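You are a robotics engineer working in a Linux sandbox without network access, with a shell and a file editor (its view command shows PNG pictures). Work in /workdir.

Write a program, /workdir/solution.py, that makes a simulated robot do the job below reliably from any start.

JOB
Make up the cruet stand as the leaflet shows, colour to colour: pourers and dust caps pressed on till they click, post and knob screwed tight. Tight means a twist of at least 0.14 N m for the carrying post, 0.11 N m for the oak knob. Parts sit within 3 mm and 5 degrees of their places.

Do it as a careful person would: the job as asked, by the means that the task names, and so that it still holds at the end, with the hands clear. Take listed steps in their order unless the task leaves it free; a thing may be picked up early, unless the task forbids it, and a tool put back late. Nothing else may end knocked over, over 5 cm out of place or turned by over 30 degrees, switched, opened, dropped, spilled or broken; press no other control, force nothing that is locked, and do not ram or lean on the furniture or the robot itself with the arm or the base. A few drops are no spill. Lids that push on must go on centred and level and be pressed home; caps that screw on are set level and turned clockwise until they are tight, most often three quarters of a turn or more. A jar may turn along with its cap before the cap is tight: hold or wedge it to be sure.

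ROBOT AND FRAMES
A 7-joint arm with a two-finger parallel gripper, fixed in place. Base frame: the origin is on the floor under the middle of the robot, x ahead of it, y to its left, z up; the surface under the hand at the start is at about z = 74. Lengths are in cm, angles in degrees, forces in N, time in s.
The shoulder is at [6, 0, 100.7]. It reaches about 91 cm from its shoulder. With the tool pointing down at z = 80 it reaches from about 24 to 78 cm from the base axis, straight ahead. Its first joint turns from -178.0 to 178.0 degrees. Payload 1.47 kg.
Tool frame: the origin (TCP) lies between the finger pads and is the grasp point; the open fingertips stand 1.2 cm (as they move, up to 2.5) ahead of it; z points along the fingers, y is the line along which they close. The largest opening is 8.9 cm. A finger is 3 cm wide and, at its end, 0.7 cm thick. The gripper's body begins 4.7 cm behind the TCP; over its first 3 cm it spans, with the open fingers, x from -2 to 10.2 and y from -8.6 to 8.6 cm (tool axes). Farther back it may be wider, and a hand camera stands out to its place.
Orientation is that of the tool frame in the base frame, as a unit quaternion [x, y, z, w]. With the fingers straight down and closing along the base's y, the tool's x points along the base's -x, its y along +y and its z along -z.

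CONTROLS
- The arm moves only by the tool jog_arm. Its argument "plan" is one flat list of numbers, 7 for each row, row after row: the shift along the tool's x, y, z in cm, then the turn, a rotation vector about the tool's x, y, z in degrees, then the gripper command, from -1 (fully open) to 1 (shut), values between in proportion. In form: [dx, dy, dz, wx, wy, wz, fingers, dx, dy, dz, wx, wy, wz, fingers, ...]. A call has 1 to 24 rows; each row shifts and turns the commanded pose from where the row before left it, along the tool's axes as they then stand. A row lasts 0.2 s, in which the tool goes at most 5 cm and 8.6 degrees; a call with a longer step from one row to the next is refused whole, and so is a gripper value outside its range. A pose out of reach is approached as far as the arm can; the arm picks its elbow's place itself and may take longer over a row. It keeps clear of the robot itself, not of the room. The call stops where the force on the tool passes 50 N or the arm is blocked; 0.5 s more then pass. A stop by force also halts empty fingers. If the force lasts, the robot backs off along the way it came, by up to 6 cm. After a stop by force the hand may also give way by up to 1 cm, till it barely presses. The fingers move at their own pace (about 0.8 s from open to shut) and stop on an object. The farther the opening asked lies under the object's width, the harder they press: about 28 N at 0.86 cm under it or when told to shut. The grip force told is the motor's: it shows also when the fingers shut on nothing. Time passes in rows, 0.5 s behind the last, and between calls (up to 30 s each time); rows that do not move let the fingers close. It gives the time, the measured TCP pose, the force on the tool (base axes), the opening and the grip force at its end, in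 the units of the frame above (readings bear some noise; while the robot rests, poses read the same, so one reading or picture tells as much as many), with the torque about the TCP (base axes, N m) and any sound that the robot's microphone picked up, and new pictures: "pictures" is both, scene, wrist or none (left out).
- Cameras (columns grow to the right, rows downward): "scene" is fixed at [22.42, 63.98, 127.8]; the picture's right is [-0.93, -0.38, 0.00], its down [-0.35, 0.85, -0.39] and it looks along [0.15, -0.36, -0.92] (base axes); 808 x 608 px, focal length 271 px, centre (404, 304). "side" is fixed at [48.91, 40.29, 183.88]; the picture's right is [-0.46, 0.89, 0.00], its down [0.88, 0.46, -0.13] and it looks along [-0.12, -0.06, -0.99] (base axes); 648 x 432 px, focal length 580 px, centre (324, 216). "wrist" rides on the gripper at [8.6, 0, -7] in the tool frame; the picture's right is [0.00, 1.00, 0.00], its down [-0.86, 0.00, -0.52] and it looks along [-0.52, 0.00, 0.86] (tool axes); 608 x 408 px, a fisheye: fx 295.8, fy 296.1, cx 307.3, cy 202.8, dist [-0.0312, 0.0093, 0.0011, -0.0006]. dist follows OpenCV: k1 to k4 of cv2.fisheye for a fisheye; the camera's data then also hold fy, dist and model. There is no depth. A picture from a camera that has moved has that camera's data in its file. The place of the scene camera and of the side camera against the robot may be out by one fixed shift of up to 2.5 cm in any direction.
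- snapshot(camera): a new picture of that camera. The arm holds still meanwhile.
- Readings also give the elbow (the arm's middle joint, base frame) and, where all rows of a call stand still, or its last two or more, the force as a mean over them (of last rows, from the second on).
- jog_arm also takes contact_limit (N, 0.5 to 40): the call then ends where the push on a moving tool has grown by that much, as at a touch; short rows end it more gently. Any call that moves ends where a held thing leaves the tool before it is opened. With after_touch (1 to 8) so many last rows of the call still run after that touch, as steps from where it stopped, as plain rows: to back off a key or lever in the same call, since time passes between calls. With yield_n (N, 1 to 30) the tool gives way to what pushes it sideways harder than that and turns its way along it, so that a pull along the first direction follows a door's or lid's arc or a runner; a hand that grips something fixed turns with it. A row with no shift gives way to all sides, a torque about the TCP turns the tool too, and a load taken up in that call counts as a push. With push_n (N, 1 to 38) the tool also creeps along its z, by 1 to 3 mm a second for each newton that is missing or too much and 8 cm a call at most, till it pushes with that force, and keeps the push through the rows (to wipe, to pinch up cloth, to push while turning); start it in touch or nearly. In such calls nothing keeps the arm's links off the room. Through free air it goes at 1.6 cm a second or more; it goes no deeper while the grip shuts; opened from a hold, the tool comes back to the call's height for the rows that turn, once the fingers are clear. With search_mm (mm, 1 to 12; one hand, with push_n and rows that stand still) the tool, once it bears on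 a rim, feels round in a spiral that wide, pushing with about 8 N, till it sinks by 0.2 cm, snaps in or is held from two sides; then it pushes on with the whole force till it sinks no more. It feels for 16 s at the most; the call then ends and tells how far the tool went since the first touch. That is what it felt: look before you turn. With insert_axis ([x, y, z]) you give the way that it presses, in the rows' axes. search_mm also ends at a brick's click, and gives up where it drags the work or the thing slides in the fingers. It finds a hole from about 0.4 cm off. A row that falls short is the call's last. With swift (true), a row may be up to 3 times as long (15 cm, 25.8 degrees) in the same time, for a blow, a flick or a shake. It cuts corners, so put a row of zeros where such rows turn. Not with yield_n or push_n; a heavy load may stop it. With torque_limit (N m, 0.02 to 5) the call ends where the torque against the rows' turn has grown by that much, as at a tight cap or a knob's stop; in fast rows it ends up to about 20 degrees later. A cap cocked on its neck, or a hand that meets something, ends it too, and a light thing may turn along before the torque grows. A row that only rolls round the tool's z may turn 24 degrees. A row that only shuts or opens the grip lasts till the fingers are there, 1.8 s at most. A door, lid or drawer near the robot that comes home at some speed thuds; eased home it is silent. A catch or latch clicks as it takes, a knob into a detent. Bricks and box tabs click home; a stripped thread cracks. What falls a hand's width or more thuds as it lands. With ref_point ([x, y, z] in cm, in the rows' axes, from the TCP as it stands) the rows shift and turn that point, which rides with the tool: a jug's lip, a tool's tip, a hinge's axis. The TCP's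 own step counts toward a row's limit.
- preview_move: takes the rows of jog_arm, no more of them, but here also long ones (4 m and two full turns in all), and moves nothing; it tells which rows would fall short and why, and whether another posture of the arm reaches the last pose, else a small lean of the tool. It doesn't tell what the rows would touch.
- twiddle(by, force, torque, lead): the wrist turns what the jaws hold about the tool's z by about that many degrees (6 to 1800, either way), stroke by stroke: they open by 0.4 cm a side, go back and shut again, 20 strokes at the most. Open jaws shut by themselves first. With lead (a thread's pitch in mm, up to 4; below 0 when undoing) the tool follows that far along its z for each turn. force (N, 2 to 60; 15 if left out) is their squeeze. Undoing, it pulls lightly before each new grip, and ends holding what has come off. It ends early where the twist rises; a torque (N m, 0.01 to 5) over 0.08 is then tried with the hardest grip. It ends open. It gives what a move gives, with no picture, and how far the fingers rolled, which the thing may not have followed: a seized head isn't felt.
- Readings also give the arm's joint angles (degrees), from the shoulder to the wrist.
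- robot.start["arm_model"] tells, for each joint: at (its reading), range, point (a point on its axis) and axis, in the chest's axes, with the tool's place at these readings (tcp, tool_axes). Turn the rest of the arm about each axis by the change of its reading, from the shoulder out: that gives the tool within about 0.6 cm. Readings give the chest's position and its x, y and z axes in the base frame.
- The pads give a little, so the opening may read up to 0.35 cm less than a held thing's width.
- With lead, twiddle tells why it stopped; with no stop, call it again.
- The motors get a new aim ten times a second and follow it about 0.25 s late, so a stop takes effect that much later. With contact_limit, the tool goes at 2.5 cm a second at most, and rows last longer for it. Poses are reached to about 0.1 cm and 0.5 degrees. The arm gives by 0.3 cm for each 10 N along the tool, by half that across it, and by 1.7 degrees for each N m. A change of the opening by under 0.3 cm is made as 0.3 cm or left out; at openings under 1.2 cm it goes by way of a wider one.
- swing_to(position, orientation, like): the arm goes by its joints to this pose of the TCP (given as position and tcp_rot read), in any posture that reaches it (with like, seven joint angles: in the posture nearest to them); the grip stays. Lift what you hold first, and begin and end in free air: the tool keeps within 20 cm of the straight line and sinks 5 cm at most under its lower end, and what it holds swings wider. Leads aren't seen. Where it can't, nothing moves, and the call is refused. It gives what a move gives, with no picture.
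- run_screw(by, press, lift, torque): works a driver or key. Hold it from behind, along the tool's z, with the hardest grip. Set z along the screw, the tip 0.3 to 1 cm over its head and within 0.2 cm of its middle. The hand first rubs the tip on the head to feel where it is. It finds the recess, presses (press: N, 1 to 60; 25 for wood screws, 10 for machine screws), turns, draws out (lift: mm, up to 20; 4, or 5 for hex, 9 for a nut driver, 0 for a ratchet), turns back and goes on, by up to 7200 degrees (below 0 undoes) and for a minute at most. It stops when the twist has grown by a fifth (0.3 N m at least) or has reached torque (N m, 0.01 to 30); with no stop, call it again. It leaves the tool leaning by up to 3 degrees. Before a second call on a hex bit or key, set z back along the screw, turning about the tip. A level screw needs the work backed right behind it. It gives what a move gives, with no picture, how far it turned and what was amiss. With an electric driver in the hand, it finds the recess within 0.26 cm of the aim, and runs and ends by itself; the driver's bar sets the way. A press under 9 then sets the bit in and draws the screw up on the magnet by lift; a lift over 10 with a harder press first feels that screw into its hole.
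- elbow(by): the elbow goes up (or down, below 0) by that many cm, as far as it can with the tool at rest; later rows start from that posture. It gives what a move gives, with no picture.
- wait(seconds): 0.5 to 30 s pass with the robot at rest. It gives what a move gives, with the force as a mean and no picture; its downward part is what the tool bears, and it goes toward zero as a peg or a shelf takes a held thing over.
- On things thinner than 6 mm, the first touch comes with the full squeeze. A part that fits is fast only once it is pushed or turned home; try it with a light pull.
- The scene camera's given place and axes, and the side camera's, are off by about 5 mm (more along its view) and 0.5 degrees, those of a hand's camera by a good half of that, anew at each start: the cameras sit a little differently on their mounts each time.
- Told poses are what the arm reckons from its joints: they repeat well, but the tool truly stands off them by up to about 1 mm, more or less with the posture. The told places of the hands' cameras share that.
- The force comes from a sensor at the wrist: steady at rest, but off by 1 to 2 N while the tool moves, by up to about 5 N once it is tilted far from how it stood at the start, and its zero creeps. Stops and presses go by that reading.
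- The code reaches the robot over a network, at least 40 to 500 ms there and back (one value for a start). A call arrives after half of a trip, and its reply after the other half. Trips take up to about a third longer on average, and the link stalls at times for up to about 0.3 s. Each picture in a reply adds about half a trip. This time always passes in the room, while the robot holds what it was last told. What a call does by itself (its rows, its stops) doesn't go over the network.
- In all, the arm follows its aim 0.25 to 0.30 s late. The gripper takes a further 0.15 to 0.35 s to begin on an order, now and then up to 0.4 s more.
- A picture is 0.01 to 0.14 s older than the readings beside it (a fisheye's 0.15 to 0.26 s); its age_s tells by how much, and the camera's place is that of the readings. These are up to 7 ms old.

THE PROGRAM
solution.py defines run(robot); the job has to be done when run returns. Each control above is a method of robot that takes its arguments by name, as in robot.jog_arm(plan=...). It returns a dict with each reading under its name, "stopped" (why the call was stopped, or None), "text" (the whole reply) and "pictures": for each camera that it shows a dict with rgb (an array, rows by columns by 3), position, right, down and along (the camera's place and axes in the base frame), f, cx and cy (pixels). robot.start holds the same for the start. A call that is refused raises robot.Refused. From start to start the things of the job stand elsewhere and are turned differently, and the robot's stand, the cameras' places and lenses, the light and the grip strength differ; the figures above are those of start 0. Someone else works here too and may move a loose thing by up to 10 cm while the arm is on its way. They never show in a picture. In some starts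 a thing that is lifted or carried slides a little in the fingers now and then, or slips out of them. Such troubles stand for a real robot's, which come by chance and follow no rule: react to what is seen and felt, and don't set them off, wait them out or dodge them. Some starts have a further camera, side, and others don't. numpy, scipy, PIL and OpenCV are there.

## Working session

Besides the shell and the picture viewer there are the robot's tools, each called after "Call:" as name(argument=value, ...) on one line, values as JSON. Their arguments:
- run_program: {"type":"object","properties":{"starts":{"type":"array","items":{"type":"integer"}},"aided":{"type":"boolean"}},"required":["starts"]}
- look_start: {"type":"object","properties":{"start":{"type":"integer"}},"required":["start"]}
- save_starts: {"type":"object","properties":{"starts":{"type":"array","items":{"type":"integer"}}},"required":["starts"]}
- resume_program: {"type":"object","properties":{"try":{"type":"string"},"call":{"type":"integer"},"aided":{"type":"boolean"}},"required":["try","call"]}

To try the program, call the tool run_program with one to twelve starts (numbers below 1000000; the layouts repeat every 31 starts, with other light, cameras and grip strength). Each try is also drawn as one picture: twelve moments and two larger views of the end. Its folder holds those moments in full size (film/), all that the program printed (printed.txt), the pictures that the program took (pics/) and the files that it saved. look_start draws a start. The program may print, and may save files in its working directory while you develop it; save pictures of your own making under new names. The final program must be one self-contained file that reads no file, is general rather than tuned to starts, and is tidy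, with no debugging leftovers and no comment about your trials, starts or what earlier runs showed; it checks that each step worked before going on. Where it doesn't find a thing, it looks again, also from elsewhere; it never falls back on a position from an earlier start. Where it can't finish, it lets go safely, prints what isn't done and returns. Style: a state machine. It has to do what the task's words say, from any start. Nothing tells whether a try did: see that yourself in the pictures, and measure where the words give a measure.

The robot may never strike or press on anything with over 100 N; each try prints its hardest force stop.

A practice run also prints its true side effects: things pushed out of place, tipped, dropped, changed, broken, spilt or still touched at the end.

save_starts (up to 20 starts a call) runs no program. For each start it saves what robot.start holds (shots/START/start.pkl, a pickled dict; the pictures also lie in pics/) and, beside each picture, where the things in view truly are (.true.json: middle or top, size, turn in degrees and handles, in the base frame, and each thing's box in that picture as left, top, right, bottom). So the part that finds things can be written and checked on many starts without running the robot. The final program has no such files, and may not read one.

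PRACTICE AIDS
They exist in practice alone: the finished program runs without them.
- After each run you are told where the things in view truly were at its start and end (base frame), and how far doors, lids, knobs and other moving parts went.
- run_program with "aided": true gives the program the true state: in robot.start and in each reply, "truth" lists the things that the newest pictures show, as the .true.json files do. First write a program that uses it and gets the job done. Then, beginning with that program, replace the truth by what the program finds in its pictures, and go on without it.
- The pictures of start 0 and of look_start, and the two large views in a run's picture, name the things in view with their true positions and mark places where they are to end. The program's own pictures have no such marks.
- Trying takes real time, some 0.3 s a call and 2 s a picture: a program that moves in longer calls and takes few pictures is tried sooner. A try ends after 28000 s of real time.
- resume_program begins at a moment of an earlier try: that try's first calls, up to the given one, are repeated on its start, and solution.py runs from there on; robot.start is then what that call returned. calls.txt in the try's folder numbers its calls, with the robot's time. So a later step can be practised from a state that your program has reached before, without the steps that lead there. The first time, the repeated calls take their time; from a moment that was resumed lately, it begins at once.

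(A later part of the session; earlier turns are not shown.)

Call:
run_program(starts=[43,44,45,46,47,48,49,50], aided=true)

```text
start 43: the program ran to its end; ended at 1647 s after 624 calls; force stops 0; side effects: none; picture: runs/030_start43/film.png
truly, at the start (base frame, cm): marble cruet base middle [50.6, 36.4, 76.1], turned -76.0 degrees; olive oil cruet middle [38.3, 52.9, 80.9], turned 99.0 degrees; cork drip collar middle [39.5, -7.1, 74.5], turned -100.0 degrees; sunflower oil cruet middle [57.2, 66.1, 80.9], turned 106.0 degrees; cork drip collar middle [30.8, 24.0, 74.5], turned 45.0 degrees; wine vinegar cruet middle [32.9, 62.4, 80.9], turned 126.0 degrees; cork drip collar middle [31.1, 10.8, 74.5], turned -86.0 degrees; rice vinegar cruet middle [35.1, 41.0, 80.9], turned 170.0 degrees; cork drip collar middle [72.7, 2.0, 74.5], turned 178.0 degrees; carrying post middle [54.3, -1.0, 84.7], turned 164.0 degrees; green pourer middle [58.2, 12.7, 79.0], turned -106.0 degrees; green dust cap middle [48.4, 19.4, 74.9], turned 57.0 degrees; yellow pourer middle [55.7, 4.1, 79.0], turned -106.0 degrees; yellow dust cap middle [37.0, 27.8, 74.9], turned 4.0 degrees; red pourer middle [59.4, 17.1, 79.0], turned -106.0 degrees; red dust cap middle [39.0, 10.1, 74.9], turned 92.0 degrees
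truly, at the end (base frame, cm): marble cruet base middle [50.6, 36.4, 76.1], turned -76.0 degrees; olive oil cruet middle [54.1, 42.1, 82.1], turned 82.0 degrees; cork drip collar middle [54.1, 42.1, 86.9], turned -47.0 degrees; sunflower oil cruet middle [56.3, 32.9, 82.1], turned 157.0 degrees; cork drip collar middle [47.1, 30.7, 86.9], turned 17.0 degrees; wine vinegar cruet middle [44.8, 39.8, 82.1], turned 63.0 degrees; cork drip collar middle [44.8, 39.8, 86.9], turned -46.0 degrees; rice vinegar cruet middle [47.1, 30.6, 82.1], turned 131.0 degrees; cork drip collar middle [56.3, 32.9, 86.9], turned 169.0 degrees; carrying post middle [50.6, 36.4, 87.0], turned -156.0 degrees; green pourer middle [54.1, 42.1, 90.8], turned -77.0 degrees; green dust cap middle [54.1, 42.1, 93.9], turned 73.0 degrees; yellow pourer middle [56.3, 32.9, 90.8], turned -99.0 degrees; yellow dust cap middle [56.3, 32.9, 93.9], turned 45.0 degrees; red pourer middle [44.8, 39.8, 90.8], turned -118.0 degrees; red dust cap middle [44.8, 39.8, 93.9], turned 113.0 degrees

start 44: the program ran to its end; ended at 981 s after 455 calls; force stops 0; side effects: none; picture: runs/030_start44/film.png
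truly, at the start (base frame, cm): marble cruet base middle [4.1, 60.8, 76.1], turned -5.0 degrees; olive oil cruet middle [-16.2, 59.7, 80.9], turned -32.0 degrees; cork drip collar middle [23.7, 33.1, 74.5], turned 107.0 degrees; sunflower oil cruet middle [11.9, 41.4, 80.9], turned 135.0 degrees; cork drip collar middle [26.4, 46.4, 74.5], turned -172.0 degrees; wine vinegar cruet middle [-11.8, 48.7, 80.9], turned 87.0 degrees; cork drip collar middle [28.8, 55.0, 74.5], turned 73.0 degrees; rice vinegar cruet middle [-23.3, 45.4, 80.9], turned 19.0 degrees; cork drip collar middle [35.1, 41.7, 74.5], turned -154.0 degrees; carrying post middle [37.3, 62.5, 84.7], turned -90.0 degrees; green pourer middle [23.0, 62.5, 79.0], turned 0.0 degrees; green dust cap middle [-5.0, 48.4, 74.9], turned -63.0 degrees; yellow pourer middle [32.0, 62.5, 79.0], turned 0.0 degrees; yellow dust cap middle [19.7, 49.0, 74.9], turned 175.0 degrees; red pourer middle [18.5, 62.5, 79.0], turned 0.0 degrees; red dust cap middle [28.6, 69.2, 74.9], turned -86.0 degrees
truly, at the end (base frame, cm): marble cruet base middle [4.1, 60.8, 76.1], turned -5.0 degrees; olive oil cruet middle [-0.3, 65.8, 82.1], turned -47.0 degrees; cork drip collar middle [9.1, 65.0, 86.9], turned 112.0 degrees; sunflower oil cruet middle [9.2, 65.0, 82.1], turned 121.0 degrees; cork drip collar middle [33.4, 45.2, 74.5], turned -161.0 degrees; wine vinegar cruet middle [-1.1, 56.5, 82.1], turned 54.0 degrees; cork drip collar middle [28.8, 55.0, 74.5], turned 73.0 degrees; rice vinegar cruet middle [17.7, 54.3, 77.3], turned -160.0 degrees; cork drip collar middle [-0.2, 65.9, 86.9], turned -114.0 degrees; carrying post middle [4.1, 60.8, 87.0], turned -65.0 degrees; green pourer middle [23.0, 62.5, 79.0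], turned 0.0 degrees; green dust cap middle [-5.0, 48.4, 74.9], turned -63.0 degrees; yellow pourer middle [32.0, 62.5, 79.0], turned 0.0 degrees; yellow dust cap middle [19.7, 49.0, 74.9], turned 175.0 degrees; red pourer middle [18.5, 62.5, 79.0], turned 0.0 degrees; red dust cap middle [28.6, 69.2, 74.9], turned -86.0 degrees
Stopping: collar (blue): too many goes to get it in
Not done: collar (blue)
Not done: collar (red)
Not done: pourer (blue)
Not done: pourer (red)
Not done: pourer (yellow)
Not done: pourer (green)
Not done: cap (blue)
Not done: cap (red)
Not done: cap (yellow)
Not done: cap (green)
Not done: knob

start 45: the program ran to its end; ended at 1113 s after 491 calls; force stops 0; side effects: none; picture: runs/030_start45/film.png
truly, at the start (base frame, cm): marble cruet base middle [2.4, 50.8, 76.1], turned -2.0 degrees; olive oil cruet middle [-33.7, 45.0, 80.9], turned -62.0 degrees; cork drip collar middle [2.9, 69.5, 74.5], turned 175.0 degrees; sunflower oil cruet middle [-13.8, 43.1, 80.9], turned 62.0 degrees; cork drip collar middle [24.2, 43.9, 74.5], turned 133.0 degrees; wine vinegar cruet middle [-22.5, 37.1, 80.9], turned -54.0 degrees; cork drip collar middle [44.4, 48.8, 74.5], turned -60.0 degrees; rice vinegar cruet middle [-40.2, 54.7, 80.9], turned -134.0 degrees; cork drip collar middle [25.2, 69.3, 74.5], turned 90.0 degrees; carrying post middle [35.4, 62.4, 84.7], turned -91.0 degrees; green pourer middle [21.1, 62.7, 79.0], turned -1.0 degrees; green dust cap middle [48.2, 63.5, 74.9], turned -129.0 degrees; yellow pourer middle [30.1, 62.5, 79.0], turned -1.0 degrees; yellow dust cap middle [36.2, 39.9, 74.9], turned -66.0 degrees; red pourer middle [16.6, 62.8, 79.0], turned -1.0 degrees; red dust cap middle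 [-1.1, 64.4, 74.9], turned 17.0 degrees
truly, at the end (base frame, cm): marble cruet base middle [2.4, 50.8, 76.1], turned -3.0 degrees; olive oil cruet middle [-2.0, 55.7, 82.1], turned -95.0 degrees; cork drip collar middle [6.9, 46.0, 86.9], turned 133.0 degrees; sunflower oil cruet middle [7.4, 55.3, 82.1], turned 16.0 degrees; cork drip collar middle [-2.5, 46.2, 86.9], turned -131.0 degrees; wine vinegar cruet middle [-2.5, 46.3, 82.1], turned -101.0 degrees; cork drip collar middle [-2.0, 55.7, 86.9], turned -13.0 degrees; rice vinegar cruet middle [6.9, 45.9, 82.1], turned -176.0 degrees; cork drip collar middle [7.4, 55.2, 86.9], turned 45.0 degrees; carrying post middle [2.4, 50.8, 87.0], turned -61.0 degrees; green pourer middle [-2.0, 55.7, 90.8], turned 67.0 degrees; green dust cap middle [48.2, 63.5, 74.9], turned -129.0 degrees; yellow pourer middle [7.4, 55.3, 90.8], turned 38.0 degrees; yellow dust cap middle [36.2, 39.9, 74.9], turned -66.0 degrees; red pourer middle [-2.5, 46.3, 90.8], turned -1.0 degrees; red dust cap middle [-1.1, 64.4, 74.9], turned 17.0 degrees
Stopping: no room to take pourer (blue)
Not done: pourer (blue)
Not done: cap (blue)
Not done: cap (red)
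Not done: cap (yellow)
Not done: cap (green)
Not done: knob

start 46: the program ran to its end; ended at 773 s after 377 calls; force stops 0; side effects: cruet collar2 on the floor; picture: runs/030_start46/film.png
truly, at the start (base frame, cm): marble cruet base middle [24.1, 51.1, 76.1], turned -46.0 degrees; olive oil cruet middle [40.8, 55.4, 80.9], turned 110.0 degrees; cork drip collar middle [51.3, 13.5, 74.5], turned 62.0 degrees; sunflower oil cruet middle [4.9, 57.4, 80.9], turned -115.0 degrees; cork drip collar middle [46.9, 24.2, 74.5], turned -122.0 degrees; wine vinegar cruet middle [19.1, 73.1, 80.9], turned 126.0 degrees; cork drip collar middle [20.5, 35.5, 74.5], turned -6.0 degrees; rice vinegar cruet middle [5.6, 42.6, 80.9], turned 164.0 degrees; cork drip collar middle [69.0, 50.6, 74.5], turned -178.0 degrees; carrying post middle [56.4, 32.0, 84.7], turned -135.0 degrees; green pourer middle [46.3, 42.1, 79.0], turned -45.0 degrees; green dust cap middle [29.6, 21.3, 74.9], turned -66.0 degrees; yellow pourer middle [52.7, 35.7, 79.0], turned -45.0 degrees; yellow dust cap middle [26.2, 33.4, 74.9], turned -95.0 degrees; red pourer middle [43.1, 45.3, 79.0], turned -45.0 degrees; red dust cap middle [31.1, 33.0, 74.9], turned -145.0 degrees
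truly, at the end (base frame, cm): marble cruet base middle [24.0, 51.0, 76.1], turned -46.0 degrees; olive oil cruet middle [24.1, 57.6, 82.1], turned 125.0 degrees; cork drip collar middle [51.3, 13.5, 74.5], turned 62.0 degrees; sunflower oil cruet middle [16.3, 26.7, 76.4], turned 31.0 degrees; cork drip collar middle [46.9, 24.2, 74.5], turned -122.0 degrees; wine vinegar cruet middle [19.1, 73.1, 80.9], turned 126.0 degrees; cork drip collar middle [31.3, -16.6, 0.5], turned 77.0 degrees; rice vinegar cruet middle [5.6, 42.6, 80.9], turned 164.0 degrees; cork drip collar middle [69.0, 50.6, 74.5], turned -178.0 degrees; carrying post middle [24.0, 51.0, 87.0], turned -86.0 degrees; green pourer middle [46.3, 42.1, 79.0], turned -45.0 degrees; green dust cap middle [29.6, 21.3, 74.9], turned -66.0 degrees; yellow pourer middle [52.7, 35.7, 79.0], turned -45.0 degrees; yellow dust cap middle [30.5, 31.6, 74.9], turned -136.0 degrees; red pourer middle [43.1, 45.3, 79.0], turned -45.0 degrees; red dust cap middle [31.1, 33.0, 74.9], turned -144.0 degrees
Stopping: cruet (yellow): too many goes to find it
Not done: cruet (blue)
Not done: cruet (red)
Not done: cruet (yellow)
Not done: collar (blue)
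Not done: collar (red)
Not done: collar (yellow)
Not done: collar (green)
Not done: pourer (blue)
Not done: pourer (red)
Not done: pourer (yellow)
Not done: pourer (green)
Not done: cap (blue)
Not done: cap (red)
Not done: cap (yellow)
Not done: cap (green)
Not done: knob

start 47: the program ran to its end; ended at 1019 s after 331 calls; force stops 0; side effects: none; picture: runs/030_start47/film.png
truly, at the start (base frame, cm): marble cruet base middle [46.1, 6.4, 76.1], turned -167.0 degrees; olive oil cruet middle [62.2, 19.1, 80.9], turned 151.0 degrees; cork drip collar middle [58.0, -40.7, 74.5], turned -62.0 degrees; sunflower oil cruet middle [34.0, 37.6, 80.9], turned -168.0 degrees; cork drip collar middle [29.5, 0.4, 74.5], turned -165.0 degrees; wine vinegar cruet middle [52.1, 26.0, 80.9], turned -4.0 degrees; cork drip collar middle [77.4, -19.3, 74.5], turned -172.0 degrees; rice vinegar cruet middle [36.7, 25.8, 80.9], turned 84.0 degrees; cork drip collar middle [46.9, -20.8, 74.5], turned -112.0 degrees; carrying post middle [57.6, -27.1, 84.7], turned -177.0 degrees; green pourer middle [56.8, -12.8, 79.0], turned -87.0 degrees; green dust cap middle [44.2, -7.8, 74.9], turned -124.0 degrees; yellow pourer middle [57.3, -21.8, 79.0], turned -87.0 degrees; yellow dust cap middle [63.8, -9.0, 74.9], turned -157.0 degrees; red pourer middle [56.6, -8.3, 79.0], turned -87.0 degrees; red dust cap middle [60.1, 2.9, 74.9], turned 12.0 degrees
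truly, at the end (base frame, cm): marble cruet base middle [46.1, 6.4, 76.1], turned -167.0 degrees; olive oil cruet middle [51.7, 3.0, 82.1], turned 136.0 degrees; cork drip collar middle [51.8, 2.9, 86.9], turned 17.0 degrees; sunflower oil cruet middle [42.7, 0.8, 82.1], turned 161.0 degrees; cork drip collar middle [40.6, 9.9, 86.9], turned 63.0 degrees; wine vinegar cruet middle [49.7, 12.1, 82.1], turned -18.0 degrees; cork drip collar middle [42.8, 0.7, 86.9], turned -155.0 degrees; rice vinegar cruet middle [40.5, 9.9, 82.1], turned 50.0 degrees; cork drip collar middle [49.7, 12.0, 86.9], turned -49.0 degrees; carrying post middle [46.1, 6.4, 87.0], turned -141.0 degrees; green pourer middle [51.7, 3.0, 90.8], turned -19.0 degrees; green dust cap middle [51.7, 3.0, 93.9], turned -67.0 degrees; yellow pourer middle [42.7, 0.8, 90.8], turned -62.0 degrees; yellow dust cap middle [42.7, 0.8, 93.9], turned -147.0 degrees; red pourer middle [49.7, 12.1, 90.8], turned -59.0 degrees; red dust cap middle [49.7, 12.1, 93.9], turned 25.0 degrees

start 48: the program ran to its end; ended at 1132 s after 518 calls; force stops 0; side effects: none; picture: runs/030_start48/film.png
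truly, at the start (base frame, cm): marble cruet base middle [5.7, 55.7, 76.1], turned -104.0 degrees; olive oil cruet middle [-30.1, 61.0, 80.9], turned 118.0 degrees; cork drip collar middle [12.5, 40.7, 74.5], turned -124.0 degrees; sunflower oil cruet middle [-19.1, 40.9, 80.9], turned 7.0 degrees; cork drip collar middle [30.1, 46.2, 74.5], turned -172.0 degrees; wine vinegar cruet middle [-34.9, 47.9, 80.9], turned -139.0 degrees; cork drip collar middle [37.2, 45.3, 74.5], turned 40.0 degrees; rice vinegar cruet middle [-17.5, 52.0, 80.9], turned -103.0 degrees; cork drip collar middle [32.6, 35.5, 74.5], turned 120.0 degrees; carrying post middle [43.7, 63.8, 84.7], turned -87.0 degrees; green pourer middle [29.4, 63.0, 79.0], turned 3.0 degrees; green dust cap middle [33.9, 53.4, 74.9], turned 7.0 degrees; yellow pourer middle [38.4, 63.5, 79.0], turned 3.0 degrees; yellow dust cap middle [19.2, 61.0, 74.9], turned 155.0 degrees; red pourer middle [24.9, 62.7, 79.0], turned 3.0 degrees; red dust cap middle [46.5, 43.7, 74.9], turned -67.0 degrees
truly, at the end (base frame, cm): marble cruet base middle [5.6, 55.6, 76.1], turned -104.0 degrees; olive oil cruet middle [11.4, 59.0, 82.1], turned 48.0 degrees; cork drip collar middle [-0.2, 52.2, 86.9], turned -119.0 degrees; sunflower oil cruet middle [9.1, 49.9, 82.1], turned -30.0 degrees; cork drip collar middle [2.3, 61.4, 86.9], turned 175.0 degrees; wine vinegar cruet middle [2.2, 61.3, 82.1], turned -176.0 degrees; cork drip collar middle [9.1, 49.9, 86.9], turned 58.0 degrees; rice vinegar cruet middle [-0.2, 52.2, 82.1], turned -150.0 degrees; cork drip collar middle [11.5, 59.0, 86.9], turned 122.0 degrees; carrying post middle [5.6, 55.6, 87.0], turned -66.0 degrees; green pourer middle [11.4, 59.0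, 90.8], turned 29.0 degrees; green dust cap middle [33.9, 53.4, 74.9], turned 7.0 degrees; yellow pourer middle [6.3, 68.5, 75.3], turned -15.0 degrees; yellow dust cap middle [19.2, 61.0, 74.9], turned 155.0 degrees; red pourer middle [2.2, 61.3, 90.8], turned 61.0 degrees; red dust cap middle [46.5, 43.7, 74.9], turned -67.0 degrees
Stopping: no room to take pourer (yellow)
Not done: pourer (yellow)
Not done: cap (blue)
Not done: cap (red)
Not done: cap (yellow)
Not done: cap (green)
Not done: knob

start 49: the program ran to its end; ended at 1452 s after 764 calls; force stops 0; side effects: cruet cap green on the floor; picture: runs/030_start49/film.png
truly, at the start (base frame, cm): marble cruet base middle [3.1, 48.2, 76.1], turned -13.0 degrees; olive oil cruet middle [-20.2, 31.5, 80.9], turned -96.0 degrees; cork drip collar middle [42.7, 46.2, 74.5], turned 2.0 degrees; sunflower oil cruet middle [-14.2, 43.8, 80.9], turned 103.0 degrees; cork drip collar middle [4.0, 30.5, 74.5], turned 141.0 degrees; wine vinegar cruet middle [-13.9, 52.4, 80.9], turned 98.0 degrees; cork drip collar middle [22.4, 31.8, 74.5], turned -17.0 degrees; rice vinegar cruet middle [-21.5, 58.7, 80.9], turned 114.0 degrees; cork drip collar middle [22.5, 43.4, 74.5], turned 23.0 degrees; carrying post middle [41.3, 56.3, 84.7], turned -100.0 degrees; green pourer middle [27.2, 58.7, 79.0], turned -10.0 degrees; green dust cap middle [14.1, 34.0, 74.9], turned 154.0 degrees; yellow pourer middle [36.1, 57.2, 79.0], turned -10.0 degrees; yellow dust cap middle [38.7, 28.4, 74.9], turned 84.0 degrees; red pourer middle [22.8, 59.5, 79.0], turned -10.0 degrees; red dust cap middle [16.5, 42.1, 74.9], turned -174.0 degrees
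truly, at the end (base frame, cm): marble cruet base middle [3.1, 48.2, 76.1], turned -13.0 degrees; olive oil cruet middle [-0.4, 53.8, 82.1], turned -129.0 degrees; cork drip collar middle [-0.3, 53.8, 86.9], turned 53.0 degrees; sunflower oil cruet middle [8.8, 51.8, 82.1], turned 55.0 degrees; cork drip collar middle [6.6, 42.5, 86.9], turned 167.0 degrees; wine vinegar cruet middle [-2.5, 44.6, 82.1], turned 168.0 degrees; cork drip collar middle [8.8, 51.8, 86.9], turned -13.0 degrees; rice vinegar cruet middle [6.6, 42.5, 82.1], turned 87.0 degrees; cork drip collar middle [-2.4, 44.6, 86.9], turned 46.0 degrees; carrying post middle [3.1, 48.2, 87.0], turned -63.0 degrees; green pourer middle [-0.4, 53.8, 90.8], turned 56.0 degrees; green dust cap middle [26.1, 32.0, 0.7], turned -177.0 degrees; yellow pourer middle [8.8, 51.8, 90.8], turned -1.0 degrees; yellow dust cap middle [38.7, 28.4, 74.9], turned 84.0 degrees; red pourer middle [-2.5, 44.6, 90.8], turned -68.0 degrees; red dust cap middle [16.5, 42.1, 74.9], turned -174.0 degrees
Stopping: cap (blue): too many goes to reach it
Not done: cap (blue)
Not done: cap (red)
Not done: cap (yellow)
Not done: cap (green)
Not done: knob

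start 50: the program ran to its end; ended at 493 s after 147 calls; force stops 0; side effects: none; picture: runs/030_start50/film.png
truly, at the start (base frame, cm): marble cruet base middle [49.4, 21.1, 76.1], turned -89.0 degrees; olive oil cruet middle [32.6, 31.4, 80.9], turned -106.0 degrees; cork drip collar middle [44.6, -2.1, 74.5], turned 161.0 degrees; sunflower oil cruet middle [30.8, 17.7, 80.9], turned -146.0 degrees; cork drip collar middle [34.5, 2.3, 74.5], turned 60.0 degrees; wine vinegar cruet middle [52.3, 37.7, 80.9], turned 95.0 degrees; cork drip collar middle [33.2, -20.6, 74.5], turned -86.0 degrees; rice vinegar cruet middle [64.3, 29.8, 80.9], turned -137.0 degrees; cork drip collar middle [52.7, -25.9, 74.5], turned -38.0 degrees; carrying post middle [65.2, -20.0, 84.7], turned -178.0 degrees; green pourer middle [64.6, -5.8, 79.0], turned -88.0 degrees; green dust cap middle [49.7, 5.8, 74.9], turned 144.0 degrees; yellow pourer middle [64.9, -14.8, 79.0], turned -88.0 degrees; yellow dust cap middle [61.7, -29.1, 74.9], turned 30.0 degrees; red pourer middle [64.4, -1.3, 79.0], turned -88.0 degrees; red dust cap middle [38.6, -9.5, 74.9], turned -4.0 degrees
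truly, at the end (base frame, cm): marble cruet base middle [49.4, 21.1, 76.1], turned -89.0 degrees; olive oil cruet middle [54.1, 25.8, 82.1], turned -128.0 degrees; cork drip collar middle [38.4, 14.8, 74.5], turned 180.0 degrees; sunflower oil cruet middle [54.1, 16.5, 82.1], turned 155.0 degrees; cork drip collar middle [44.8, 16.4, 86.9], turned 46.0 degrees; wine vinegar cruet middle [44.7, 25.9, 82.1], turned 50.0 degrees; cork drip collar middle [54.0, 25.8, 86.9], turned -17.0 degrees; rice vinegar cruet middle [44.8, 16.4, 82.1], turned -161.0 degrees; cork drip collar middle [54.1, 16.5, 86.9], turned -54.0 degrees; carrying post middle [49.4, 21.1, 87.0], turned -129.0 degrees; green pourer middle [64.6, -5.8, 79.0], turned -88.0 degrees; green dust cap middle [49.7, 5.8, 74.9], turned 144.0 degrees; yellow pourer middle [64.9, -14.8, 79.0], turned -88.0 degrees; yellow dust cap middle [61.7, -29.1, 74.9], turned 30.0 degrees; red pourer middle [64.4, -1.3, 79.0], turned -88.0 degrees; red dust cap middle [38.6, -9.5, 74.9], turned -4.0 degrees
Stopping: no room to take collar (red)
Not done: collar (red)
Not done: pourer (blue)
Not done: pourer (red)
Not done: pourer (yellow)
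Not done: pourer (green)
Not done: cap (blue)
Not done: cap (red)
Not done: cap (yellow)
Not done: cap (green)
Not done: knob
```

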